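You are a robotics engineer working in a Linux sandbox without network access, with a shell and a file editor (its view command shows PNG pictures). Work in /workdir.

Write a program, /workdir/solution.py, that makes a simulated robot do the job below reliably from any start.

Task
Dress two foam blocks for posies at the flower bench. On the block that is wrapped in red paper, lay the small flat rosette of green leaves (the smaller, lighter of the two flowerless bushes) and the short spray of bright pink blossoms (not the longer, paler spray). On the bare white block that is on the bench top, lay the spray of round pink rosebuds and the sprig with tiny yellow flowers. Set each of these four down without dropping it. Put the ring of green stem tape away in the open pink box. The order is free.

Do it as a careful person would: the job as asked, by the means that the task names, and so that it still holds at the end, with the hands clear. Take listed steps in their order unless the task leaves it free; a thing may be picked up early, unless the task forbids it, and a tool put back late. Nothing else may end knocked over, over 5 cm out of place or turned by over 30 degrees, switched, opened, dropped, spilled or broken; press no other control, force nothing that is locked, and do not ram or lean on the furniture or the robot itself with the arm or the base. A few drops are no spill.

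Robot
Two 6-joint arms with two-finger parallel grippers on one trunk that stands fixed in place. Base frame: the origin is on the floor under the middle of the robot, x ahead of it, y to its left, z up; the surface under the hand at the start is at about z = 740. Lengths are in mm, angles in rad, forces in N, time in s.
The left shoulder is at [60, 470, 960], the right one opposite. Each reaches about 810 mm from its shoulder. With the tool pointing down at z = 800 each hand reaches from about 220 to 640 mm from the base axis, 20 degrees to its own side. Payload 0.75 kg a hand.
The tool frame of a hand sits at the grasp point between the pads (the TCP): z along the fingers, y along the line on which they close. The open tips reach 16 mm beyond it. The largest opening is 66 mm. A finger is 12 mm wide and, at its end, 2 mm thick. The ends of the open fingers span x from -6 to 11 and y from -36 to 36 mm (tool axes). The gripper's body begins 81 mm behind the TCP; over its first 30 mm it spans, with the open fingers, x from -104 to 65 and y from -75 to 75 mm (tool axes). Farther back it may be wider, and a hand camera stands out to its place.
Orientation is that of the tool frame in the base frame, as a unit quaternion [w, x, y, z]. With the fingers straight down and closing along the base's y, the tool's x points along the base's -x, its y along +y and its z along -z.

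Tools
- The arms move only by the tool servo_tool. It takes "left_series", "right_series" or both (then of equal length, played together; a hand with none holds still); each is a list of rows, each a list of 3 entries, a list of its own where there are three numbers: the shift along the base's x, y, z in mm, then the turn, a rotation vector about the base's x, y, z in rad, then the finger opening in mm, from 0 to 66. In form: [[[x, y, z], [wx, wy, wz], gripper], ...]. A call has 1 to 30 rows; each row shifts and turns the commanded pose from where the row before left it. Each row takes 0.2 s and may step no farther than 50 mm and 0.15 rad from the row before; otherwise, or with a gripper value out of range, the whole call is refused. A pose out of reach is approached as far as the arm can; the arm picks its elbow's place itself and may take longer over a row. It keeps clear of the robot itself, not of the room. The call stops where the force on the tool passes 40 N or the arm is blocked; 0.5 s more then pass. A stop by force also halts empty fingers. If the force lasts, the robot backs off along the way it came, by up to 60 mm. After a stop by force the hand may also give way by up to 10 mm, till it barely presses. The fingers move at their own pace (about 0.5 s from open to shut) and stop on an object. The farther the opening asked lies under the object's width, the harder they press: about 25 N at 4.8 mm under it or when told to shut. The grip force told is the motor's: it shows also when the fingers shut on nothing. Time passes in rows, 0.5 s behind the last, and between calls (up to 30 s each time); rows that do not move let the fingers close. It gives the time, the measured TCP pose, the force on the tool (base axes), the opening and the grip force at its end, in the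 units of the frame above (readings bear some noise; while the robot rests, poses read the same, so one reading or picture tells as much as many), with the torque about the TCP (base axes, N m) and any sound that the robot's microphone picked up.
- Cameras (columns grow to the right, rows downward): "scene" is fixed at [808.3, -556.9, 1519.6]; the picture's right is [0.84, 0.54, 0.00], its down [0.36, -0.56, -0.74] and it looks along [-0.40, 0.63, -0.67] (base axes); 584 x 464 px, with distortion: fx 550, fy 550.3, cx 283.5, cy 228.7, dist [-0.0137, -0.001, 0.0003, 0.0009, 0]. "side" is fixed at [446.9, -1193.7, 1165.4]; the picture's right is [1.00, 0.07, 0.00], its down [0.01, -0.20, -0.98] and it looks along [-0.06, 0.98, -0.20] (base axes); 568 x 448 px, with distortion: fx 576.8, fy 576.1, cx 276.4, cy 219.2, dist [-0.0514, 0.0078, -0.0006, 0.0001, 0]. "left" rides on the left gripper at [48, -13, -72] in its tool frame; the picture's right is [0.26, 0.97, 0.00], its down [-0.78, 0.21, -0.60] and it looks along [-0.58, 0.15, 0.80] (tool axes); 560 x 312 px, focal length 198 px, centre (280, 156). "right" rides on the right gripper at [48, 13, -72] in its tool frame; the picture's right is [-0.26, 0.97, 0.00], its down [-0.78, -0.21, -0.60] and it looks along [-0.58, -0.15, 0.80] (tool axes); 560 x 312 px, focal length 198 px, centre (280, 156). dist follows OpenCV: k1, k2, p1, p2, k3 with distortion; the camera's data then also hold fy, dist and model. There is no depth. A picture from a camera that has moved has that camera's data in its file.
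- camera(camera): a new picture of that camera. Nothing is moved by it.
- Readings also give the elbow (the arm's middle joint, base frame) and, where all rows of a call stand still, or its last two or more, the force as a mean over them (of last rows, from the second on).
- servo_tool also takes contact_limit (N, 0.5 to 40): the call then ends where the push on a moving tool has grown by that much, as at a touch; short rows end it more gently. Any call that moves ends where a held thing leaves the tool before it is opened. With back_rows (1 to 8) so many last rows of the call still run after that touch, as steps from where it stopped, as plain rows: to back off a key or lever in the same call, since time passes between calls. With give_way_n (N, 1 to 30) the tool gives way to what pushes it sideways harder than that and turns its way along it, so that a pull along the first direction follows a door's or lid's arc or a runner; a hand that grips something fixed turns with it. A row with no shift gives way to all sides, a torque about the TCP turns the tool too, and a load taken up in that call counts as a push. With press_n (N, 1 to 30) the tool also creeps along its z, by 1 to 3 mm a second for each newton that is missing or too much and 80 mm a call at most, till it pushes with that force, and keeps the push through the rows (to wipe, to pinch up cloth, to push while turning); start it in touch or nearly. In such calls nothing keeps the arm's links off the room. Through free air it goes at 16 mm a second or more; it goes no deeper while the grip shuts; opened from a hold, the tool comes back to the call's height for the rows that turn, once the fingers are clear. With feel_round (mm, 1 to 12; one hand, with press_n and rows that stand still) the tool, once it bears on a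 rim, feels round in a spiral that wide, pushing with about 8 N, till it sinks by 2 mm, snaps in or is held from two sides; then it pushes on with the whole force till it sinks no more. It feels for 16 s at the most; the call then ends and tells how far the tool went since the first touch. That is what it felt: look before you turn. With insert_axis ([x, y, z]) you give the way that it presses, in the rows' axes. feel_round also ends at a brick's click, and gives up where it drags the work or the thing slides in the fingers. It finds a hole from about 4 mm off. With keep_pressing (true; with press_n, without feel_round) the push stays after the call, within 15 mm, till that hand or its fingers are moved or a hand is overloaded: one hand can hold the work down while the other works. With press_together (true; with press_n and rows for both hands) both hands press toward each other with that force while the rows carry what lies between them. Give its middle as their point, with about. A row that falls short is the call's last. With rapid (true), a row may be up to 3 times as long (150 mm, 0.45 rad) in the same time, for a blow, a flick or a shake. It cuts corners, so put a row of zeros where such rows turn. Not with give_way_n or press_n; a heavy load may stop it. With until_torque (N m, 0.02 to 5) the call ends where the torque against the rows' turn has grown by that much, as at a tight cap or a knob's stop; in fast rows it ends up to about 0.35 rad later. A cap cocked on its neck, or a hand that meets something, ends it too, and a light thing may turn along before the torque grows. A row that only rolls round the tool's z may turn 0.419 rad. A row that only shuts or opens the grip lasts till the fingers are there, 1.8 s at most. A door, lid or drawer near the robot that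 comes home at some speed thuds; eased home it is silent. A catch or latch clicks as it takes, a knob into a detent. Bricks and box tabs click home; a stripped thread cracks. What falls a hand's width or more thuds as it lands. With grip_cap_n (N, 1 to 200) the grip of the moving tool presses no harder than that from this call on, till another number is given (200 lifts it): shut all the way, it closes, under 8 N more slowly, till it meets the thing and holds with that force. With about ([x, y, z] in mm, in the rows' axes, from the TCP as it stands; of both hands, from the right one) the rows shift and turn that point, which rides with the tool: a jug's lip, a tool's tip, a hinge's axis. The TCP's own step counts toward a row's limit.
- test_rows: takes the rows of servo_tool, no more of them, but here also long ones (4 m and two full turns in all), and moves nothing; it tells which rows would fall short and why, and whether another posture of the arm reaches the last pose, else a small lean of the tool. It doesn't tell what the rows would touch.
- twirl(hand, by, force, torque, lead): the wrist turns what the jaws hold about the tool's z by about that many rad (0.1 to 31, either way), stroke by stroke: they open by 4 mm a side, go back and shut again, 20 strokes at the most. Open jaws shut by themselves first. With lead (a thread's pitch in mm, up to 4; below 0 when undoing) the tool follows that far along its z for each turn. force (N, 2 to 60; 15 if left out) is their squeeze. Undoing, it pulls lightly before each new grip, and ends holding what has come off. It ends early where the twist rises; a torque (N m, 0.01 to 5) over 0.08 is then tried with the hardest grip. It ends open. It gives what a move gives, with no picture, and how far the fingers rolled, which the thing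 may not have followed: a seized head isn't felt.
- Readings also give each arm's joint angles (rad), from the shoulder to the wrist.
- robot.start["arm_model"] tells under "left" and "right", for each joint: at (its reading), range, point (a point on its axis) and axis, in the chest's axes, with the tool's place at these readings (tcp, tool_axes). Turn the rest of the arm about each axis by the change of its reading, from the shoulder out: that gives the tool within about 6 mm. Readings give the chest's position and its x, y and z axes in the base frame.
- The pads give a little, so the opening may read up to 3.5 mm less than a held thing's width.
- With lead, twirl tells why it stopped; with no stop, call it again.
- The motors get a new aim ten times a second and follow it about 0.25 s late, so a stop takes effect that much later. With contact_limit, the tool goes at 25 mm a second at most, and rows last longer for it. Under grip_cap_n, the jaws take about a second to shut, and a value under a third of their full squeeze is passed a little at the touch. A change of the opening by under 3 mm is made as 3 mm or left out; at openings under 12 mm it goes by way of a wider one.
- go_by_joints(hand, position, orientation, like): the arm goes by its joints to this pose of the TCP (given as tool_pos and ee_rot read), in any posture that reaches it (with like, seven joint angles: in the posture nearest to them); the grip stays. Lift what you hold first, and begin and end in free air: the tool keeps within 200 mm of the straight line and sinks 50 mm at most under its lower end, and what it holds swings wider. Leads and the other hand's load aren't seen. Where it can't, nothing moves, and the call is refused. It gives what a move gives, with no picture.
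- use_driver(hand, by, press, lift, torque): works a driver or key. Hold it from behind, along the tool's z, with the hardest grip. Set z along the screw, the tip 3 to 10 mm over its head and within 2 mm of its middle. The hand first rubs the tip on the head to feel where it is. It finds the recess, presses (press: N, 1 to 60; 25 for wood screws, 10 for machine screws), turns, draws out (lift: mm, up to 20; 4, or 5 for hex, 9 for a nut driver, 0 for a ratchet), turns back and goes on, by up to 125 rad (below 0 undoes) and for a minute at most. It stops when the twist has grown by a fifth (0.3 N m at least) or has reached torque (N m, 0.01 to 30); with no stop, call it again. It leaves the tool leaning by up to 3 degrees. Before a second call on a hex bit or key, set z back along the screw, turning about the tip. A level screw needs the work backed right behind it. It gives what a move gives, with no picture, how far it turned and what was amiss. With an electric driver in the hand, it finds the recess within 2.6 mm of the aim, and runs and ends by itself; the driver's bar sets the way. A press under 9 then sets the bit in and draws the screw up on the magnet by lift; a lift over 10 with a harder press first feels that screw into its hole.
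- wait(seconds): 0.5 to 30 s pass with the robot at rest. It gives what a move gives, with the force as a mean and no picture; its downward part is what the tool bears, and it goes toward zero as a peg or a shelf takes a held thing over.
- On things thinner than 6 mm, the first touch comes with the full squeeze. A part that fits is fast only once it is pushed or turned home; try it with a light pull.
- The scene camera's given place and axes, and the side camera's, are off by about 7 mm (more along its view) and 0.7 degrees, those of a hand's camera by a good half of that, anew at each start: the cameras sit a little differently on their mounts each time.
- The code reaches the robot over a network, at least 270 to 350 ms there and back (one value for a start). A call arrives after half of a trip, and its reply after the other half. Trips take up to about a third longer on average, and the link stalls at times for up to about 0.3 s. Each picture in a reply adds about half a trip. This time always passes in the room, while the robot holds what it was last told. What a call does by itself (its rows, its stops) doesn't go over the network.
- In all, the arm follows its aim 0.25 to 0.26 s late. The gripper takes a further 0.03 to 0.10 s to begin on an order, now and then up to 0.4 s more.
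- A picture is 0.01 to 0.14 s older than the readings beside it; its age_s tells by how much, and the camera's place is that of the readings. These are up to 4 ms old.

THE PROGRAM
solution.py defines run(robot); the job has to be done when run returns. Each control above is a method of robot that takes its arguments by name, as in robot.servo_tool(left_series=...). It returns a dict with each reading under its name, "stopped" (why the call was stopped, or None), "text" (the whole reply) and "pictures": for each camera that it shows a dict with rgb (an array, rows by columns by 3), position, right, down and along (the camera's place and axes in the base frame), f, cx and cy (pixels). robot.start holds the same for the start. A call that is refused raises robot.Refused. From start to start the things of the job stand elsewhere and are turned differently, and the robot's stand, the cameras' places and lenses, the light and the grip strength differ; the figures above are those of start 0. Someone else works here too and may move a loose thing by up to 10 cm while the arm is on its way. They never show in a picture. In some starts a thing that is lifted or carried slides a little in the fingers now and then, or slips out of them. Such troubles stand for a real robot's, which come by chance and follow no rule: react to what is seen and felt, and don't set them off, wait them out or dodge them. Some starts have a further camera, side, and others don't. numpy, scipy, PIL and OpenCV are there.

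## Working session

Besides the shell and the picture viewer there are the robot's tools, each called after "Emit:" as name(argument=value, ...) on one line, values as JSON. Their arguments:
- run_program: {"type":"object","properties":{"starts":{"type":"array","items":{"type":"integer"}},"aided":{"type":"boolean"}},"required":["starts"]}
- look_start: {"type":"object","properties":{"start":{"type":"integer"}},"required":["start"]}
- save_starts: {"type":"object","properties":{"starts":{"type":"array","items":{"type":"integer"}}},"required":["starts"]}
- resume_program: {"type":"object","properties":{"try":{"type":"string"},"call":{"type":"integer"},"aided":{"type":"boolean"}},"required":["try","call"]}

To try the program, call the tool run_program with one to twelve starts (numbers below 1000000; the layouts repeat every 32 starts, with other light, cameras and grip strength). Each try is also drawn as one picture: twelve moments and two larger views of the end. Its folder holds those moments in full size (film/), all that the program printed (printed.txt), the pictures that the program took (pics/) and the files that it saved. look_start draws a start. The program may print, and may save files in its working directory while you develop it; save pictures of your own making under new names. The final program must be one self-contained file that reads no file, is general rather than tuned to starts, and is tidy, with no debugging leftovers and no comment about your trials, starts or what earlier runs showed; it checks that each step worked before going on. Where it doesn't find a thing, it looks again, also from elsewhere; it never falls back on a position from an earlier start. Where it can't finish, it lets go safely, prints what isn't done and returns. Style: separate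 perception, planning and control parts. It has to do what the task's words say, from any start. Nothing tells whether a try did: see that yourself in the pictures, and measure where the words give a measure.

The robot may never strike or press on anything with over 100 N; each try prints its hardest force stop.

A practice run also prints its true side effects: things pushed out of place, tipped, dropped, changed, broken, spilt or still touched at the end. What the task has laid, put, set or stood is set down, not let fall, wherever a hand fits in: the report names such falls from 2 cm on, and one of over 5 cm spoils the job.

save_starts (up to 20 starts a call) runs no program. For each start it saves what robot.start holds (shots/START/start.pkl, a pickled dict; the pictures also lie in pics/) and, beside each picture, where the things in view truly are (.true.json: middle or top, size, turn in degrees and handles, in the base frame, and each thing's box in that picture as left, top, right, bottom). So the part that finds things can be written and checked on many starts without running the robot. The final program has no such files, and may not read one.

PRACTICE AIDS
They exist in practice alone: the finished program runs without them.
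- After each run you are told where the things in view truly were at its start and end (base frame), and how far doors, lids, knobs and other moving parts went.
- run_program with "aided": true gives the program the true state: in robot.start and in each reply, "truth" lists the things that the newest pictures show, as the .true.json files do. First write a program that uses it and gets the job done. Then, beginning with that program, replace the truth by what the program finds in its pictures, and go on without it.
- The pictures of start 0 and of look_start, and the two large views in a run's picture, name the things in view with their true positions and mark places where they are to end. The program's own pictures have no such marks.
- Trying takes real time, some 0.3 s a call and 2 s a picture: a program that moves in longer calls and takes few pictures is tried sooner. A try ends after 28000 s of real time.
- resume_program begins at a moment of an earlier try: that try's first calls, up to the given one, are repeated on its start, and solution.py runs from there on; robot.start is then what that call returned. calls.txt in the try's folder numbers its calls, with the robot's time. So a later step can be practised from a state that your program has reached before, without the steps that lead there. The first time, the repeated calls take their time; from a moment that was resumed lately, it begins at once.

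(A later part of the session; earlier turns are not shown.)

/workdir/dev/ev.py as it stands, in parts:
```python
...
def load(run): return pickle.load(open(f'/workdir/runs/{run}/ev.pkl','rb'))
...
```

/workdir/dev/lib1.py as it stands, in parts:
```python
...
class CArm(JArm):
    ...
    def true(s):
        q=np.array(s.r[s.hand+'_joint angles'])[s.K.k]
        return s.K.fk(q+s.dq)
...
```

View /workdir/runs/034_start122/film.png

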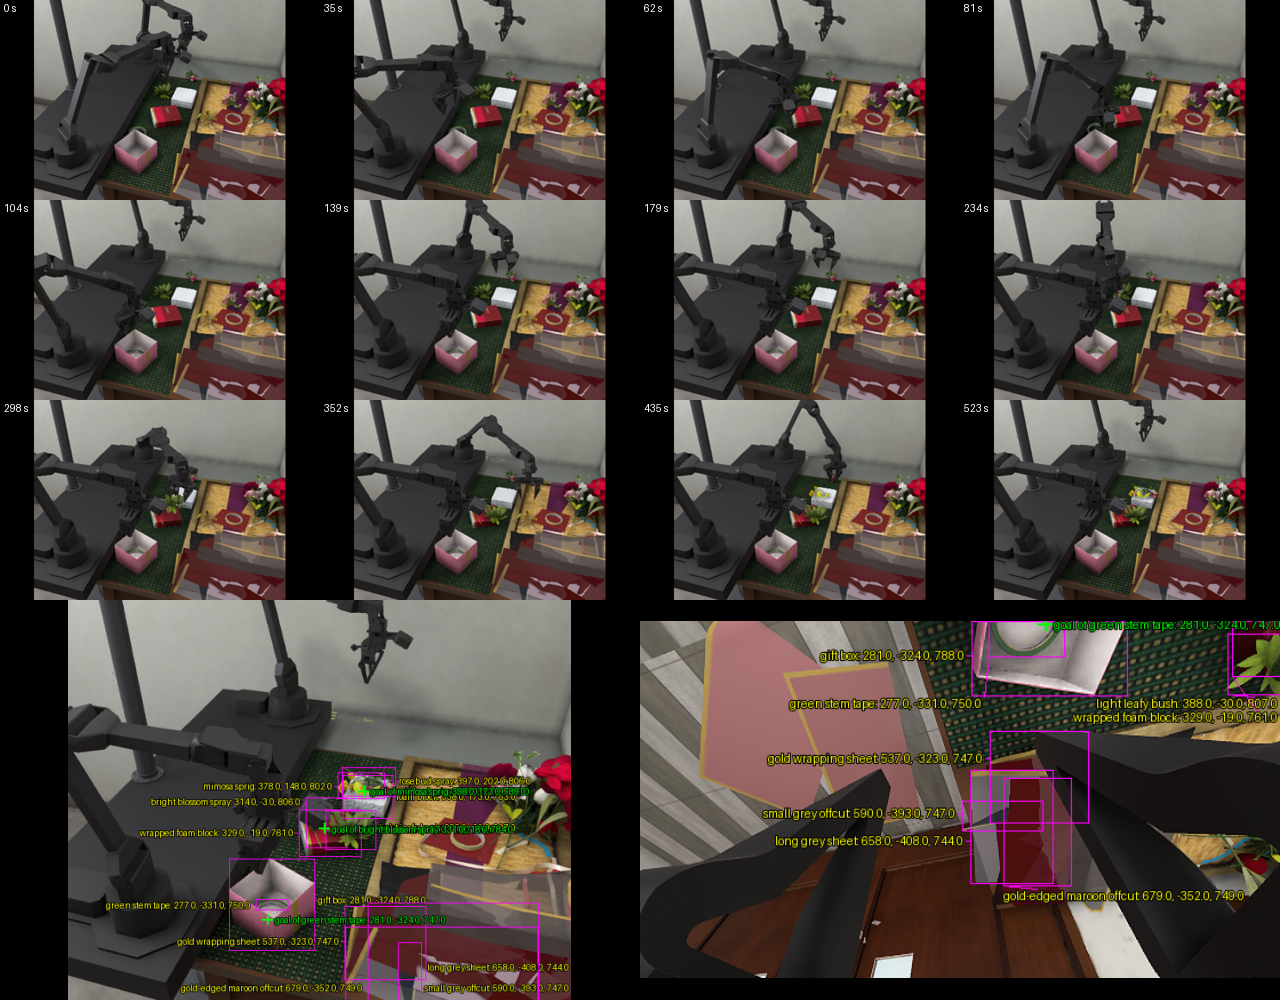

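```bash
cd /workdir && ls runs/034_start122 && ls shots | head -3 && python3 - <<'E'
import json,glob
f=sorted(glob.glob('shots/0/**/*scene*.true.json',recursive=True))
print(f)
d=json.load(open(f[0]))
d=d if isinstance(d,list) else d.get('things',d)
for t in d:
    if any(k in str(t.get('name')) for k in ('block','bush','spray','sprig','box','stem tape')): print(t)
E
sed -n 1,140p solution.py
```

```text
calls.txt
film
film.png
pics
printed.txt
solution.py
0
1
10
['shots/0/pics/000_scene.true.json']
{'name': 'light leafy bush', 'centre': [251.0, 204.0, 766.0], 'size': [113.0, 130.0, 53.0], 'yaw': -178.0, 'tilt': 2, 'foot_top_z': [736.0, 795.0], 'box': [234, 175, 293, 221]}
{'name': 'wrapped foam block', 'centre': [309.0, 29.0, 761.0], 'size': [129.0, 144.0, 41.0], 'yaw': -107.0, 'tilt': 0, 'foot_top_z': [740.0, 781.0], 'box': [188, 213, 284, 293]}
{'name': 'rosebud spray', 'centre': [397.0, 442.0, 758.0], 'size': [155.0, 118.0, 100.0], 'yaw': 163.0, 'tilt': 34, 'foot_top_z': [676.0, 840.0], 'box': [326, 153, 411, 175]}
{'name': 'foam block', 'centre': [390.0, 190.0, 763.0], 'size': [120.0, 133.0, 46.0], 'yaw': -90.0, 'tilt': 0, 'foot_top_z': [740.0, 786.0], 'box': [271, 187, 355, 256]}
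{'name': 'mimosa sprig', 'centre': [539.0, 18.0, 760.0], 'size': [112.0, 118.0, 81.0], 'yaw': -94.0, 'tilt': 34, 'foot_top_z': [687.0, 832.0], 'box': [297, 281, 368, 329]}
{'name': 'bright blossom spray', 'centre': [685.0, 219.0, 766.0], 'size': [151.0, 144.0, 87.0], 'yaw': -90.0, 'tilt': 9, 'foot_top_z': [707.0, 826.0], 'box': [415, 242, 476, 319]}
{'name': 'green stem tape', 'centre': [229.0, -212.0, 746.0], 'size': [92.0, 92.0, 12.0], 'yaw': -84.0, 'tilt': 0, 'foot_top_z': [740.0, 752.0], 'box': [90, 296, 140, 339]}
{'name': 'gift box', 'centre': [370.0, -270.0, 788.0], 'size': [131.0, 131.0, 97.0], 'yaw': -90.0, 'tilt': 0, 'foot_top_z': [740.0, 837.0], 'box': [81, 300, 211, 436]}
"""Dresses two foam blocks with two plants each, and puts the ring of stem tape in the pink box.

Each arm looks over its side of the bench with its hand camera, calibrates itself against the
bench top, and finds the things by fitting coloured point models to its views. It looks at a thing
again on the way to it, watches its grip, checks on the block or the box before it sets the thing
down, and looks at the result. What has slipped, been moved or not stayed is found and done again.
"""

from collections import defaultdict, namedtuple
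from copy import copy

import cv2
import numpy as np
from scipy.ndimage import maximum_filter1d, uniform_filter1d
from scipy.optimize import least_squares
from scipy.spatial.distance import cdist
from scipy.spatial.transform import Rotation

BENCH_Z = 740.0
BOX_FLOOR, BLOCK_TOP = BENCH_Z + 4, BENCH_Z + 43
UP = np.array([0.0, 0.0, 1.0])
TIP = 16.0          # the fingertips reach this far beyond the tool's origin
WIDE_OPEN = 66.0
FINGER_GREY = np.array([1.02, 1.0, 1.0])    # red, green and blue, as shares of the green
STAND_FRONT, STAND_TOP = 190.0, 825.0       # the slab on which the arms are mounted
LOOK_HEIGHT = 885.0                         # the tool clears all things on the bench from here up
HEADROOM = 50.0                             # kept under a travelling hand, which sags a little
SLACK_WAY = 11.0                            # friction holds an arm still while its aim turns back
HOVER = 85.0                                # the last stretch to a grasp runs along the fingers

# The underside of the gripper's body and of its cameras, in the tool's frame.
BODY_POINTS = np.array([[x, y, z] for x, half, z in [(65, 35, -62), (30, 75, -80), (-30, 75, -80),
                                                     (-65, 25, -81), (-104, 25, -85)]
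                        for y in np.linspace(-half, half, 5)])


def finger_outline(gap, side):
    """Corners of one finger, in the tool's frame."""
    rows = [(TIP, -6, 6, 0, 2.5), (-40, -24, 22, 3, 24), (-62, -30, 30, 4, 26)]
    return np.array([[x, side * (gap / 2 + y), z] for z, x0, x1, y0, y1 in rows
                     for x in (x0, x1) for y in (y0, y1)], float)


# ======================================================================================
# Geometry and kinematics
# ======================================================================================

def unit(v):
    v = np.asarray(v, float)
    return v / np.linalg.norm(v, axis=-1, keepdims=True)


def rotation(vector):
    return cv2.Rodrigues(np.asarray(vector, float))[0]


def turn_between(r_from, r_to):
    return Rotation.from_matrix(r_to @ r_from.T).as_rotvec()


def yawed(angle):
    return rotation([0.0, 0.0, angle])


def heading(angle):
    return np.array([np.cos(angle), np.sin(angle), 0.0])


def wrapped(angle):
    return (angle + np.pi) % (2 * np.pi) - np.pi


def signed_angle(u, v, axis):
    return np.arctan2(axis @ np.cross(u, v), u @ v - (u @ axis) * (v @ axis))


def nearest_rotation(matrix):
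    u, _, vt = np.linalg.svd(matrix)
    return u @ vt


class Pose:
    """A frame: the columns of `r` are its axes, `p` is its origin."""

    def __init__(self, p, r=None):
        self.p = np.array(p, float)
        self.r = np.eye(3) if r is None else np.array(r, float)

    def __matmul__(self, other):
        return Pose(self.place(other.p), self.r @ other.r)

    def inverse(self):
        return Pose(-self.r.T @ self.p, self.r.T)

    def place(self, points):
        return np.asarray(points) @ self.r.T + self.p

    def local(self, points):
        return (np.asarray(points) - self.p) @ self.r

    def shifted(self, shift):
        return Pose(self.p + shift, self.r)

    def is_near(self, other, distance, angle):
        return (np.linalg.norm(self.p - other.p) < distance
                and np.trace(self.r.T @ other.r) > 1 + 2 * np.cos(angle))

    @property
    def yaw(self):
        return np.arctan2(self.r[1, 0] - self.r[0, 1], self.r[0, 0] + self.r[1, 1])


def tool_axes(yaw, lean=0.0, lean_toward=0.0):
    """Fingers down with the camera facing `yaw`, then leant so that they point outward."""
    down = np.diag([-1.0, 1.0, -1.0])
    return rotation(heading(lean_toward - np.pi / 2) * lean) @ yawed(yaw) @ down


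class Kinematics:
    """One arm (base, shoulder, elbow and a spherical wrist), from the robot's own model."""

    JOINTS = [0, 1, 3, 4, 5, 6]

    def __init__(self, start, hand):
        model = start["arm_model"][hand]
        chest = np.array(start["chest position"])
        self.at = np.array(model["at"])[self.JOINTS]
        self.limits = np.array(model["range"])[self.JOINTS]
        self.points = np.array(model["point"])[self.JOINTS] + chest
        self.axes = unit(np.array(model["axis"])[self.JOINTS])
        self.home = Pose(model["tcp"] + chest, nearest_rotation(np.array(model["tool_axes"]).T))
        self.shoulder, elbow, wrist = self.points[[1, 2, 4]]
        self.upper_arm = np.linalg.norm(elbow - self.shoulder)
        self.forearm = np.linalg.norm(wrist - elbow)
        self.wrist_in_tool = self.home.local(wrist)
        self.home_angles = self._arm_angles(wrist)

    def _arm_angles(self, wrist):
        d = wrist - self.shoulder
        a, b, c = self.upper_arm, self.forearm, np.linalg.norm(d)
```

```bash
cd /workdir && cat parts/p5_plan.py
```

```text
# ======================================================================================
# Planning: free space, viewpoints, grasps and the layout on a block
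# ======================================================================================

class Heights:
    """How high the robot's stand and the given things reach over each spot of the bench."""

    CELL, CORNER = 3.0, np.array([-100.0, -800.0])

    def __init__(self, poses, without=()):
        self.map = np.full((400, 560), BENCH_Z, np.float32)
        self.map[:self._cells([STAND_FRONT, 0.0])[0]] = STAND_TOP
        for shape, pose in poses.items():
            if shape in without:
                continue
            layer = np.zeros_like(self.map)
            if shape.size:
                x, y, z = shape.size
                corners = self._cells(pose.place(rectangle(x / 2 + 4, y / 2 + 4, z, 1)))
                cv2.fillConvexPoly(layer, corners[:, ::-1].copy(), float(pose.p[2] + z))
                if shape is BOX:
                    corners = self._cells(pose.place(rectangle(x / 2 - 4, y / 2 - 4, z, 1)))
                    cv2.fillConvexPoly(layer, corners[:, ::-1].copy(), BOX_FLOOR)
            else:
                points = pose.place(shape.points)
                np.maximum.at(layer, tuple(self._cells(points).T), points[:, 2] + 2)
                layer = cv2.dilate(layer, cv2.getStructuringElement(cv2.MORPH_ELLIPSE, (5, 5)))
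            self.map = np.maximum(self.map, layer)

    def _cells(self, points):
        cells = np.rint((np.asarray(points)[..., :2] - self.CORNER) / self.CELL)
        return np.clip(cells, 0, np.array(self.map.shape) - 1).astype(np.int32)

    def at(self, points):
        cells = self._cells(points)
        return self.map[cells[..., 0], cells[..., 1]]

    def clearance(self, points):
        return (points[..., 2] - self.at(points)).min(-1)


def finger_size(back):
    """Half a finger's width, and its thickness, so far behind its tip."""
    return 5.5 + 0.27 * back, np.minimum(2 + 0.4 * back, 24)


def finger_points(opening):
    return np.array([[a * finger_size(back)[0], b * (opening / 2 + c * finger_size(back)[1]),
                      TIP - back] for back in (0, 8, 16, 26, 38, 52, 66)
                     for a in (-1, 0, 1) for b in (-1, 1) for c in (0, 1)])


def tool_orientations():
    """Downward orientations of the tool, and how far (degrees) each leans."""
    leans = [(x, y) for x in range(-42, 43, 6) for y in range(-42, 43, 6) if np.hypot(x, y) < 44]
    axes = [tool_axes(yaw, np.radians(np.hypot(x, y)), np.arctan2(y, x))
            for x, y in leans for yaw in np.radians(np.arange(0, 360, 8))]
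    axes = np.array(axes)
    return axes, np.degrees(np.arccos(np.clip(-axes[:, 2, 2], -1, 1)))


ORIENTATIONS, LEANS = tool_orientations()
Grasp = namedtuple("Grasp", "cost hold tool")


def strain(arm, *tools):
    """The cost of working near the arm's limits; infinite where it can't get there."""
    slack = min(arm.slack(tool) for tool in tools)
    return np.inf if slack < 0.04 else 2 * max(0.0, 1 - slack / 0.25) ** 2


def backed(tool, distance):
    return tool.shifted(-distance * tool.r[:, 2])


def viewpoint(arm, point, yaw, distance, taken):
    """A pose of the tool, about `yaw` and not yet taken, from which the camera shows a point."""
    camera, bearing = arm.calibration.camera_in_tool(), arm.kinematics.bearing(point)
    for off in np.radians([0, -25, 25, -50, 50, -90, 90, -130, 130, 180]):
        for lean in np.radians(np.arange(0, 60, 5)):
            axes = tool_axes(yaw + off, lean, bearing)
            ray = axes @ camera.r @ unit([0, -0.36, 1])
            tool = Pose(point - ray * distance - axes @ camera.p, axes)
            tool.p[2] = max(tool.p[2], LOOK_HEIGHT)
            if arm.slack(tool) > 0.2 and tool.p[0] > STAND_FRONT + 40:
                if not any(tool.is_near(other, 80, 0.6) for other in taken):
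                    return tool
                break
    return None


def improvised_holds(shape, pose):
    """Holds on the upper clumps of a plant, for when it lies so that the usual ones are bad."""
    points, holds = pose.place(shape.points), []
    for point in points[np.argsort(-points[:, 2])]:
        clump = points[np.linalg.norm(points - point, axis=1) < 15]
        spot = pose.local(clump.mean(0))
        if len(clump) < 5 or any(np.linalg.norm(spot - hold.spot) < 16 for hold in holds):
            continue
        spreads, axes = np.linalg.eigh(np.cov(clump[:, :2].T))
        lever = np.linalg.norm((pose.r @ (spot - shape.middle))[:2])
        holds.append(Hold(spot, np.r_[axes[:, 0], 0] @ pose.r, 15 + 40 * spreads[0] / spreads[1],
                          44, 13, 2 + lever / 40 + 6 / len(clump)))
    return holds[:14]


def rate_hold(hold, points, pose, heights):
    """Costs and tool poses of all the ways in which the hand can take one hold."""
    across = pose.r @ hold.across
    off = np.degrees(np.arccos(np.clip(np.abs(ORIENTATIONS[:, :, 1] @ across), 0, 1)))
    chosen = off <= hold.leeway
    axes, off, leans = ORIENTATIONS[chosen], off[chosen], LEANS[chosen]
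    places = pose.place(hold.spot) + axes[:, :, 2] * (hold.depth - TIP)
    fingers = places[:, None] + finger_points(hold.opening) @ axes.transpose(0, 2, 1)
    short = np.maximum(3 - heights.clearance(fingers), 0)
    places = places - axes[:, :, 2] * (short / -axes[:, 2, 2])[:, None]
    body = heights.clearance(places[:, None] + BODY_POINTS @ axes.transpose(0, 2, 1))
    x, y, z = np.moveaxis((points - places[:, None]) @ axes, -1, 0)
    half_width, thickness = finger_size(TIP - z)
    beside = np.minimum(TIP - z, half_width - np.abs(x))
    outward = np.abs(y) - hold.opening / 2
    struck = np.clip(np.minimum(beside, np.minimum(outward, thickness - outward)) + 4, 0, 6).sum(1)
    snagged = ((beside > 0) & (outward < 0) & (TIP - z > hold.depth + 18)).sum(1)
    slant = np.degrees(np.arcsin(axes[:, 2, 1]))
    costs = (hold.drawback + hold.flipped * (axes[:, :, 1] @ across < 0) + (off / hold.leeway) ** 2
             + (slant / 12) ** 2 + (leans / 30) ** 2 + struck / 8 + snagged / 6 + (short / 6) ** 2)
    costs[(body < 12) | (short > hold.depth + 2)] = np.inf
    return costs, places, axes


def plan_grasps(arm, shape, pose, heights, holds, count=24):
    """Clearly different ways to take a thing, the best first."""
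    options = []
    for hold in holds:
        costs, places, axes = rate_hold(hold, pose.place(shape.points), pose, heights)
        for k in np.argsort(costs)[:600]:
            tool = Pose(places[k], axes[k])
            cost = costs[k] + strain(arm, tool)
            if cost < np.inf:
                options.append(Grasp(cost, hold, tool))
    best = []
    for grasp in sorted(options, key=lambda option: option.cost):
        if len(best) == count:
            break
        if (all(other.hold is not grasp.hold or not other.tool.is_near(grasp.tool, np.inf, 0.245)
                for other in best)
                and strain(arm, backed(grasp.tool, HOVER), grasp.tool.shifted(UP * 90)) < np.inf):
            best.append(grasp)
    return best


Placing = namedtuple("Placing", "cost tool")


def grid(steps, pitch):
    ticks = np.arange(-steps, steps + 1) * pitch
    return np.stack(np.meshgrid(ticks, ticks, [0.0], indexing="ij"), -1).reshape(-1, 3)


def placing_cost(arm, tool, hover):
    """The strain of setting a thing down at a pose, coming from `hover` above it."""
    if strain(arm, tool) == np.inf:
        return np.inf
    return strain(arm, tool, backed(tool, 50), tool.shifted(UP * hover))


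class BoxLayout:
    """The ring goes into the box with its held side raised, so that the fingers clear the wall."""

    TILT, OFFSET, HOVER, SINK = np.radians(14), 7.0, 122.0, 0.0

    def __init__(self, poses):
        self.frame = Pose([*poses[BOX].p[:2], BOX_FLOOR], yawed(poses[BOX].yaw))
        self.heights = Heights(poses, without=[RING])

    def best(self, arm, held, opening, limit=np.inf):
        """The best pose of the tool to set down the ring that it has at `held` in its frame."""
        best = Placing(limit, None)
        grip = held.inverse().p
        turn = rotation([0, -self.TILT, 0]) @ yawed(-np.arctan2(grip[1], grip[0]))
        points = RING.points @ turn.T
        ring = Pose([-self.OFFSET, 0, 0] - np.r_[points[:, :2].mean(0), points[:, 2].min()], turn)
        hand = np.vstack([finger_points(opening), BODY_POINTS])
        for angle in np.radians(np.arange(0, 360, 45)):
            tool = self.frame @ Pose(np.zeros(3), yawed(angle)) @ ring @ held.inverse()
            short = max(0.0, -self.heights.clearance(tool.place(hand)))
            tool = tool.shifted(UP * short)
            cost = (short / 6) ** 2 + placing_cost(arm, tool, self.HOVER)
            if cost < best.cost:
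                best = Placing(cost, tool)
        return best


class BlockLayout:
    """The poses in which a plant can be laid on a block, with their costs."""

    TURNS, MARGIN, HOVER, SINK = np.radians(np.arange(0, 360, 12)), 17.0, 70.0, 1.0

    def __init__(self, shape, attitude, base, poses):
        self.shape, self.base, self.heights = shape, base, Heights(poses, without=[shape])
        self.spots = grid(9, 5.0)
        self.turns = [yawed(turn) @ attitude for turn in self.TURNS]
        self.lift = shape.points[:, 2].min() - (shape.points @ attitude[2]).min()
        self.frame = Pose([*poses[base].p[:2], BENCH_Z + base.size[2]], yawed(poses[base].yaw))
        others = Heights(poses, without=[shape, base])
        self.costs = np.array([self._risk(shape, turn) for turn in self.turns])
        for costs, turn in zip(self.costs, self.turns):
            points = self.frame.place(self._points(shape, turn) + self.spots[:, None])
            costs += self._pile_cost(points, others)

    @staticmethod
    def _pile_cost(points, others):
        """Grows with how deep, and how widely, a plant would lie in other things."""
        gaps = points[..., 2] - others.at(points)
        return (np.maximum(-gaps.min(-1), 0) / 11) ** 2 + 5 * np.clip(1 - gaps / 25, 0, 1).mean(-1)

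    @staticmethod
    def _points(shape, turn):
        points = shape.points @ turn.T
        return points + UP * (shape.points[:, 2].min() - points[:, 2].min())

    def _risk(self, shape, turn):
        """Grows as a plant comes near the block's edge, or near tipping over it."""
        half = np.array(self.base.size[:2]) / 2
        points = self._points(shape, turn)
        middle, feet = points.mean(0), points[points[:, 2] < 24]
        ways = np.array([heading(angle) for angle in self.TURNS[::2]])
        levers = (feet - middle) @ ways.T - 1.2 * feet[:, 2:]
        borne = (np.abs(feet[:, :2] + self.spots[:, None, :2]) < half - self.MARGIN).all(-1)
        steadiness = np.where(borne[..., None], levers, -60).max(1).min(1)
        inset = (half - np.abs(self.spots[:, :2] + middle[:2])).min(1)
        off_centre = np.linalg.norm(self.spots, axis=1)
        return np.exp(-steadiness / 9) + np.exp((28 - inset) / 8) + (off_centre / 42) ** 4

    def _efforts(self, arm, shape, poses):
        """How hard it is to bring a plant from where it lies onto the block, for each turn."""
        pose = poses[shape]
        grasps = plan_grasps(arm, shape, pose, Heights(poses, without=[shape]), shape.holds[:1])
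        moves = [Pose(self.frame.p, self.frame.r @ yawed(turn)) @ pose.inverse()
                 for turn in self.TURNS]
        return [min([4.0] + [grasp.cost + placing_cost(arm, move @ grasp.tool, self.HOVER)
                             for grasp in grasps]) for move in moves]

    def leave_room(self, arm, follower, poses):
        """Adds to each pose the least cost that it leaves for the plant that comes next."""
        hold = follower.holds[0]
        hand = Pose(hold.spot + UP * (TIP - hold.depth),
                    tool_axes(np.arctan2(hold.across[0], -hold.across[1])))
        outline = np.vstack([follower.points, hand.place(finger_points(hold.opening))])
        origin = np.array([500.0, 0.0, BLOCK_TOP])
        first = Heights({self.shape: Pose(origin + UP * self.lift, self.turns[0])})
        shifts = grid(44, Heights.CELL)[:, None] + origin
        piles = np.array([self._pile_cost(outline @ yawed(turn).T + shifts, first)
                          for turn in self.TURNS])
        risks = [self._risk(follower, yawed(turn)) + effort
                 for turn, effort in zip(self.TURNS, self._efforts(arm, follower, poses))]
        costs = np.full((len(self.TURNS), len(self.spots)), np.inf)
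        for k, turn in enumerate(self.TURNS):
            apart = (self.spots - self.spots[:, None]) @ yawed(turn) / Heights.CELL
            cells = (np.rint(apart[..., :2]).astype(int) + 44) @ [89, 1]
            for other, risk in enumerate(risks):
                costs[k] = np.minimum(costs[k], (piles[other - k][cells] + risk).min(1))
        self.costs += costs

    def best(self, arm, held, opening, limit=np.inf):
        """The best pose of the tool to set down a thing that it has at `held` in its frame."""
        best = Placing(limit, None)
        hand = np.vstack([finger_points(opening), BODY_POINTS + [0, 0, 6]])
        for index in np.argsort(self.costs, None)[:2500]:
            k, spot = np.unravel_index(index, self.costs.shape)
            if self.costs[k, spot] >= best.cost:
                break
            pose = self.frame @ Pose(self.spots[spot] + UP * self.lift, self.turns[k])
            tool = pose @ held.inverse()
            rise = max(0.0, -self.heights.clearance(pose.place(self.shape.points)))
            more = max(0.0, -self.heights.clearance(tool.place(hand)) - rise)
            tool = tool.shifted(UP * (rise + more))
            cost = self.costs[k, spot] + (more / 6) ** 2
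            if cost < best.cost:
                cost += placing_cost(arm, tool, self.HOVER)
            if cost < best.cost:
                best = Placing(cost, tool)
        return best


def is_borne(shape, pose, heights):
    """Whether a pose is neither in the air nor in the bench."""
    points = pose.place(shape.points)
    sunk, afloat = points[:, 2].min() < BENCH_Z - 20, heights.clearance(points) > 45
    return bool(shape.size) or not (sunk or afloat)


def lies_on(shape, pose, base, base_pose):
    """Whether a thing lies well on a block, or in the box."""
    half = np.array(base.size[:2]) / 2
    centres = base_pose.local(pose.place([shape.middle, UP * shape.middle[2]]))
    inset = (half - np.abs(centres[:, :2])).min()
    if base is BOX:
        return inset > 25 and centres[0, 2] < 45
    lowest = base_pose.local(pose.place(shape.points))[:, 2].min() - base.size[2]
    return inset > 12 and -30 < lowest < 30


def resting_attitude(pose):
    """A thing is laid in its usual way, unless it lies on another side."""
    return np.eye(3) if pose.r[2, 2] > 0.7 else pose.r


def choose_grasp(arm, grasps, pose, layout):
    """The grasp that is best for both taking the thing and setting it down."""
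    best, least = None, np.inf
    for grasp in grasps:
        held = grasp.tool.inverse() @ pose
        placing = layout.best(arm, held, grasp.hold.opening, least - grasp.cost)
        if placing.tool is not None:
            best, least = grasp, grasp.cost + placing.cost
    return best
```

```bash
cd /workdir && cat parts/p7_job.py
```

```text
# ======================================================================================
# The job
# ======================================================================================

# Poses from which each hand looks over its side of the bench: place, yaw, lean and its direction.
SURVEYS = {
    "left": [((400, 260, 980), -150, 20, -30), ((350, 20, 960), -160, 20, -60),
             ((380, 150, 960), -60, 0, 0), ((330, 290, 1000), 0, 0, 0),
             ((380, 380, 960), 70, 20, -100), ((420, 330, 950), 110, 25, 30),
             ((560, 230, 960), -20, 10, -20)],
    "right": [((330, -130, 970), 50, 0, 0), ((300, -200, 950), 0, 0, 0),
              ((370, -130, 960), -70, 25, 60), ((330, -270, 980), 90, 15, -90),
              ((430, -190, 950), 170, 25, 20)],
}
AREAS = {"left": ((180, -200), (790, 730)), "right": ((180, -480), (560, 200))}
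PARKING = {"left": (330, 430, 1020), "right": (330, -430, 1020)}

# A thing, where it goes, and the thing that is to go there after it.
Task = namedtuple("Task", "shape base follower")
TASKS = {
    "right": [Task(RING, BOX, None)],
    "left": [Task(BLOSSOMS, RED_BLOCK, ROSETTE), Task(ROSETTE, RED_BLOCK, None),
             Task(MIMOSA, WHITE_BLOCK, ROSEBUDS), Task(ROSEBUDS, WHITE_BLOCK, None)],
}
IN_SIGHT = {"right": [BOX, RING, RED_BLOCK], "left": [RED_BLOCK, WHITE_BLOCK, *PLANTS]}

# A thing in the hand: its pose in the tool's frame, the hold, and the tool's pose when taken.
Load = namedtuple("Load", "shape in_hand hold taken_at")


class Blocked(Trouble):
    """A pose that the arm didn't get to."""


class DeadEnd(Trouble):
    """A trouble for which it is no use to try again at once."""


class Worker:
    """One arm with its camera; `poses` holds where the things were last seen."""

    def __init__(self, robot, hand, poses):
        self.arm, self.poses = Arm(robot, hand), poses
        self.load = None
        self.failed_spots = defaultdict(list)
        self.doubted = {}       # poses from which things seemed to have moved, seen from close by
        self.backdrop = []      # views of the bench at the start, less the plants of the job

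    def heights(self, *without):
        return Heights(self.poses, without)

    def travel(self, target):
        if self.load is None:
            arrived = self.arm.swing(target, self.heights(), np.zeros((0, 3)))
        else:
            shape, in_hand = self.load[:2]
            arrived = self.arm.swing(target, self.heights(shape), in_hand.place(shape.points))
            self.check_hold()
        if not arrived:
            raise Blocked(f"the {self.arm.hand} arm can't get through")

    def check_hold(self):
        shape, in_hand = self.load[:2]
        self.poses[shape] = self.arm.tool @ in_hand
        if not self.arm.holding:
            self.load = None
            self.arm.grip(WIDE_OPEN)
            raise Trouble(f"the {shape.name} slipped from the fingers")

    def park(self):
        self.travel(Pose(PARKING[self.arm.hand], tool_axes(0.0)))

    # Looking

    def look_from(self, target):
        """The view from a pose, in a list that stays empty if the arm doesn't get there."""
        try:
            self.travel(target)
        except Blocked:
            return []
        return [self.arm.look()]

    def survey(self, turn=0.0):
        targets = [Pose(place, tool_axes(*np.radians([yaw + turn, lean, toward])))
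                   for place, yaw, lean, toward in SURVEYS[self.arm.hand]]
        return [view for target in targets for view in self.look_from(target)]

    def get_bearings(self):
        """Calibrates the arm, notes where the things are, and looks closely at where they go."""
        views = self.survey()
        for turn in (25, -25):
            if self.arm.calibration.start_from(views):
                break
            views += self.survey(turn)
        for shape in IN_SIGHT[self.arm.hand]:
            fit = self.identify(shape, views, AREAS[self.arm.hand], thorough=False)
            if fit:
                self.poses[shape] = fit.pose
        if all(plant in self.poses for plant in PLANTS):
            self.backdrop = [view.without(view.covered_by(loose_points(self.poses), 10))
                             for view in views]
        for base in dict.fromkeys(task.base for task in TASKS[self.arm.hand]):
            self.examine(base)

    def look_round(self, point, distance, sides, views=()):
        """Adds views of a point from some more sides (degrees)."""
        views = list(views)
        for side in sides:
            yaw = self.arm.kinematics.bearing(point) + np.radians(side)
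            target = viewpoint(self.arm, point, yaw, distance, [view.tool for view in views])
            if target is not None:
                views += self.look_from(target)
        return views

    def singled_out(self, shape, views):
        def held_in(view):
            return {self.load.shape: view.tool @ self.load.in_hand} if self.load else {}

        return [singled_out(shape, view, {**self.poses, **held_in(view)}) for view in views]

    def identify(self, shape, views, area, thorough=True):
        """The best fit of a thing in the views, if it is believable."""
        if not views:
            return None
        views = self.singled_out(shape, views)
        fits = [find(shape, views, area, self.poses.get(shape))]
        if thorough and shape in PLANTS and fits[0].likeness < shape.certain:
            fits += [fit for fit in find_tumbled(shape, views, area)
                     if fit.merit > fits[0].merit + 0.04]
        heights = self.heights(shape)
        fits = [fit for fit in fits if fit.likeness > shape.plausible and fit.seen > 0.5
                and is_borne(shape, fit.pose, heights) and not self.is_look_alike(shape, fit)]
        return best_of(fits) if fits else None

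    def is_look_alike(self, shape, fit):
        """Whether a doubtful fit is to something else.

        A plant isn't what has lain there all along; a block or the box doesn't turn up far away.
        """
        if fit.likeness >= shape.certain or shape is RING:
            return False
        if shape in PLANTS:
            return likeness(shape, self.backdrop, fit.pose) > 0.65 * fit.likeness
        return shape not in self.poses or np.linalg.norm(fit.pose.p - self.poses[shape].p) > 140

    def examine(self, shape):
        """Finds a thing afresh, by a search if need be; returns close views of it."""
        for turn in (0, 30, -30, 60, -60):
            if shape in self.poses:
                spot = self.poses[shape].place(shape.middle)
                spot[2] = min(spot[2], BLOCK_TOP + 35)
                views = self.look_round(spot, 270 if shape.size else 235, (turn - 55, turn + 55))
                fit = self.identify(shape, views, around(spot, 140), thorough=False)
                if fit is None or fit.likeness < shape.certain:
                    views = self.look_round(spot, 300, (turn + 140, turn, turn - 140), views)
                    fit = self.identify(shape, views, around(spot, 200))
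                if fit:
                    self.poses[shape] = fit.pose
                    if np.linalg.norm((fit.pose.place(shape.middle) - spot)[:2]) < 50:
                        return views
                    continue
                del self.poses[shape]
            fit = self.identify(shape, self.survey(turn), AREAS[self.arm.hand])
            if fit:
                self.poses[shape] = fit.pose
        raise DeadEnd(f"the {shape.name} can't be found")

    # Handling

    def layout(self, shape, attitude, base, follower):
        poses = self.poses
        if base is BOX:
            return BoxLayout(poses)
        layout = BlockLayout(shape, attitude, base, poses)
        if follower in poses and not lies_on(follower, poses[follower], base, poses[base]):
            layout.leave_room(self.arm, follower, poses)
        return layout

    def plan_taking(self, shape, layout):
        """The best grasp; holds that have failed count against themselves."""
        pose, heights = self.poses[shape], self.heights(shape)

        def best_among(holds):
            holds = [hold._replace(drawback=hold.drawback + 1.5 * sum(
                np.linalg.norm(spot - hold.spot) < 12 for spot in self.failed_spots[shape]))
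                for hold in holds]
            return choose_grasp(self.arm, plan_grasps(self.arm, shape, pose, heights, holds),
                                pose, layout)

        grasp = best_among(shape.holds)
        if shape in PLANTS and (grasp is None or grasp.cost > 3):
            grasp = best_among(shape.holds + improvised_holds(shape, pose))
        if grasp is None:
            raise DeadEnd(f"the {shape.name} is out of reach")
        return grasp

    def take(self, shape, base, follower):
        """Picks a thing up in a way that suits its place; returns its attitude there."""
        arm = self.arm
        views = self.singled_out(shape, self.examine(shape))
        pose = self.poses[shape]
        confirmed = shape in self.doubted and shape.distance(self.doubted.pop(shape), pose) < 8
        attitude = resting_attitude(pose)
        grasp = self.plan_taking(shape, self.layout(shape, attitude, base, follower))
        on_thing, usual = pose.inverse() @ grasp.tool, likeness(shape, views, pose)
        self.travel(backed(grasp.tool, HOVER))
        for distance in (42, 36):
            views += self.singled_out(shape, [arm.look()])
            if not confirmed and has_moved(shape, views[-1:], pose, usual):
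                self.doubted[shape] = pose
                self.withdraw()
                raise Trouble(f"the {shape.name} has moved")
            pose = self.poses[shape] = refine(shape, views, pose, shape.spread)[0]
            if distance < 40:
                arm.opening = grasp.hold.opening
            arm.toward(backed(pose @ on_thing, distance), step=15)
        self.failed_spots[shape].append(np.array(grasp.hold.spot))
        if arm.approach([backed(pose @ on_thing, distance) for distance in (21, 9, 0)]) > 8:
            self.withdraw()
            raise Trouble(f"the fingers can't get round the {shape.name}")
        arm.squeeze(shape.grip)
        if not arm.holding:
            self.let_go(grasp.hold.opening)
            raise Trouble(f"the fingers missed the {shape.name}")
        self.load = Load(shape, arm.tool.inverse() @ pose, grasp.hold, arm.tool)
        arm.shift(UP * 40, step=1.5)    # slowly: fingers that drag on the bench shut once free
        self.check_hold()
        self.failed_spots[shape].pop()
        return attitude

    def is_there(self, base, above):
        """Checks on the base from above it, and from aside where the load hides it."""
        views = self.singled_out(base, [self.arm.look()])
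        for side in (100, -100):
            aside = above.shifted(side * above.r[:, 1] * [1, 1, 0] + UP * 25)
            if seen_share(base, views, self.poses[base]) < 0.25 and self.arm.slack(aside) > 0.05:
                views += self.singled_out(base, self.look_from(aside))
        if has_moved(base, views, self.poses[base]):
            return False
        if not self.arm.tool.is_near(above, 60, 0.3):
            self.travel(above)
        return True

    def lay(self, base, follower, attitude):
        """Sets the held thing down on a block, or in the box, and lets go."""
        arm, (shape, in_hand, hold, _) = self.arm, self.load
        opening = 18 if base is BOX else hold.opening
        confirmed = False
        for _ in range(5):
            layout = self.layout(shape, attitude, base, follower)
            tool = layout.best(arm, in_hand, opening).tool
            if tool is None:
                raise Trouble(f"the {base.name} is out of reach")
            above = tool.shifted(UP * layout.HOVER)
            self.travel(above)
            if confirmed or self.is_there(base, above):
                break
            expected = self.poses[base]
            self.examine(base)
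            confirmed = base.distance(expected, self.poses[base]) < 5
        else:
            raise Trouble(f"the {base.name} can't be made out")
        arm.toward(above.shifted(-UP * 15), step=15)
        self.lower(tool.shifted(-UP * layout.SINK), opening)

    def lower(self, tool, opening):
        for heights, within in (((30,), 6), ((12, 0), 3)):
            self.check_hold()
            stages = [tool.shifted(UP * height) for height in heights]
            missing = self.arm.approach(stages, within, corrections=1)
        self.check_hold()
        if missing > 25:
            self.arm.shift(UP * 50)
            raise Trouble(f"something is in the way of the {self.load.shape.name}")
        self.let_go(opening)

    def put_back(self):
        """Returns what the hand still holds to where it was taken, or else sets it down here."""
        try:
            self.travel(self.load.taken_at.shifted(UP * 70))
            self.lower(self.load.taken_at, self.load.hold.opening)
        except Trouble:
            if self.load:
                points = (self.arm.tool @ self.load.in_hand).place(self.load.shape.points)
                drop = self.heights(self.load.shape).clearance(points)
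                self.arm.shift(-UP * max(drop, 0), step=5, contact_limit=15)
                self.check_hold()
                self.let_go(self.load.hold.opening)

    def let_go(self, opening):
        self.load = None
        self.arm.release(opening)
        self.withdraw()

    def withdraw(self):
        arm = self.arm
        arm.shift(-45 * arm.tool.r[:, 2], step=10, rest=0)
        arm.shift(UP * 50)
        arm.opening = WIDE_OPEN

    def is_placed(self, task):
        shape, base, _ = task
        views = self.singled_out(base, self.examine(shape))
        if base not in self.poses or has_moved(base, views, self.poses[base]):
            self.examine(base)
        return lies_on(shape, self.poses[shape], base, self.poses[base])

    def place(self, task):
        """Brings a thing to its place, with a few tries; tells whether it is there."""
        shape, base, follower = task
        for _ in range(6):
            try:
                if base not in self.poses:
                    self.examine(base)
                self.lay(base, follower, self.take(shape, base, follower))
                if self.is_placed(task):
                    return True
            except Trouble as trouble:
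                print(f"Setback: {trouble}.")
                if self.load:
                    attempt(self.put_back)
                if isinstance(trouble, DeadEnd):
                    break
        return False

    def work(self):
        """Does this hand's tasks, and again those that didn't hold; returns what is left."""
        tasks = pending = TASKS[self.arm.hand]
        attempt(self.get_bearings)
        for _ in range(3):
            for task in pending:
                self.place(task)
            pending = [task for task in tasks[::-1] if not attempt(self.is_placed, task)][::-1]
            if not pending:
                break
        attempt(self.park)
        return pending


def attempt(step, *arguments):
    try:
        return step(*arguments)
    except Trouble as trouble:
        print(f"Setback: {trouble}.")
        return None


def run(robot):
    poses = {}
    right, left = Worker(robot, "right", poses), Worker(robot, "left", poses)
    attempt(left.park)
    for shape, base, _ in right.work() + left.work():
        print(f"Not done: the {shape.name} is not at the {base.name}.")
```

```bash
mkdir -p /workdir/dev && cd /workdir && cat > dev/inset.py <<'E'
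import numpy as np,sys
def inset(p,b,half):
    a=np.radians(b[2]);d=np.array(p[:2])-b[:2]
    l=np.array([d[0]*np.cos(a)+d[1]*np.sin(a),-d[0]*np.sin(a)+d[1]*np.cos(a)])
    return int((np.array(half)-abs(l)).min())
def row(s,bush,red,rose,white,mim,blo,ring,box):
    R,W,B=(64.5,72),(60,66.5),(65.5,65.5)
    print(s,'rosette',inset(bush,red,R),bush[2],'blossoms',inset(blo,red,R),blo[2],'rosebuds',inset(rose,white,W),rose[2],'mimosa',inset(mim,white,W),mim[2],'ring',inset(ring,box,B),ring[2])
E
cd dev && python3 - <<'E'
from inset import row
row(120,(379,75,807),(343,66,67),(444,206,810),(439,240,-90),(416,265,802),(326,71,807),(416,-229,750),(420,-220,-90))
row(121,(351,-5,807),(343,37,-22),(411,269,798),(425,234,-89),(450,217,802),(348,54,806),(417,-312,750),(422,-303,-170))
row(122,(388,-30,807),(329,-19,-64),(397,202,806),(398,173,178),(378,148,802),(314,-3,806),(277,-331,750),(281,-324,67))
row(123,(397,225,814),(383,176,134),(407,393,803),(420,417,4),(430,442,802),(371,167,806),(391,-262,750),(394,-253,-169))
row(124,(280,65,815),(325,81,-84),(393,236,802),(432,249,-172),(449,267,802),(343,84,807),(384,-329,750),(388,-321,-156))
row(125,(418,86,807),(383,80,-111),(457,254,809),(440,240,-90),(412,263,802),(367,86,807),(349,-321,750),(351,-326,66))
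row(126,(414,54,809),(396,83,-1),(456,241,809),(436,231,-95),(411,254,802),(393,106,807),(364,-269,750),(362,-261,177))
row(127,(451,66,814),(408,48,-88),(467,249,809),(441,241,-90),(416,260,802),(394,51,806),(345,-277,750),(354,-270,103))
E
```

```text
120 rosette 42 807 blossoms 54 807 rosebuds 26 810 mimosa 35 802 ring 56 750
121 rosette 36 807 blossoms 54 806 rosebuds 24 798 mimosa 41 802 ring 57 750
122 rosette 23 807 blossoms 43 806 rosebuds 37 806 mimosa 40 802 ring 57 750
123 rosette 27 814 blossoms 57 806 rosebuds 43 803 mimosa 42 802 ring 57 750
124 rosette 25 815 blossoms 53 807 rosebuds 19 802 mimosa 40 802 ring 58 750
125 rosette 41 807 blossoms 54 807 rosebuds 46 809 mimosa 37 802 ring 61 750
126 rosette 43 809 blossoms 49 807 rosebuds 47 809 mimosa 39 802 ring 57 750
127 rosette 28 814 blossoms 58 806 rosebuds 40 809 mimosa 41 802 ring 55 750
```

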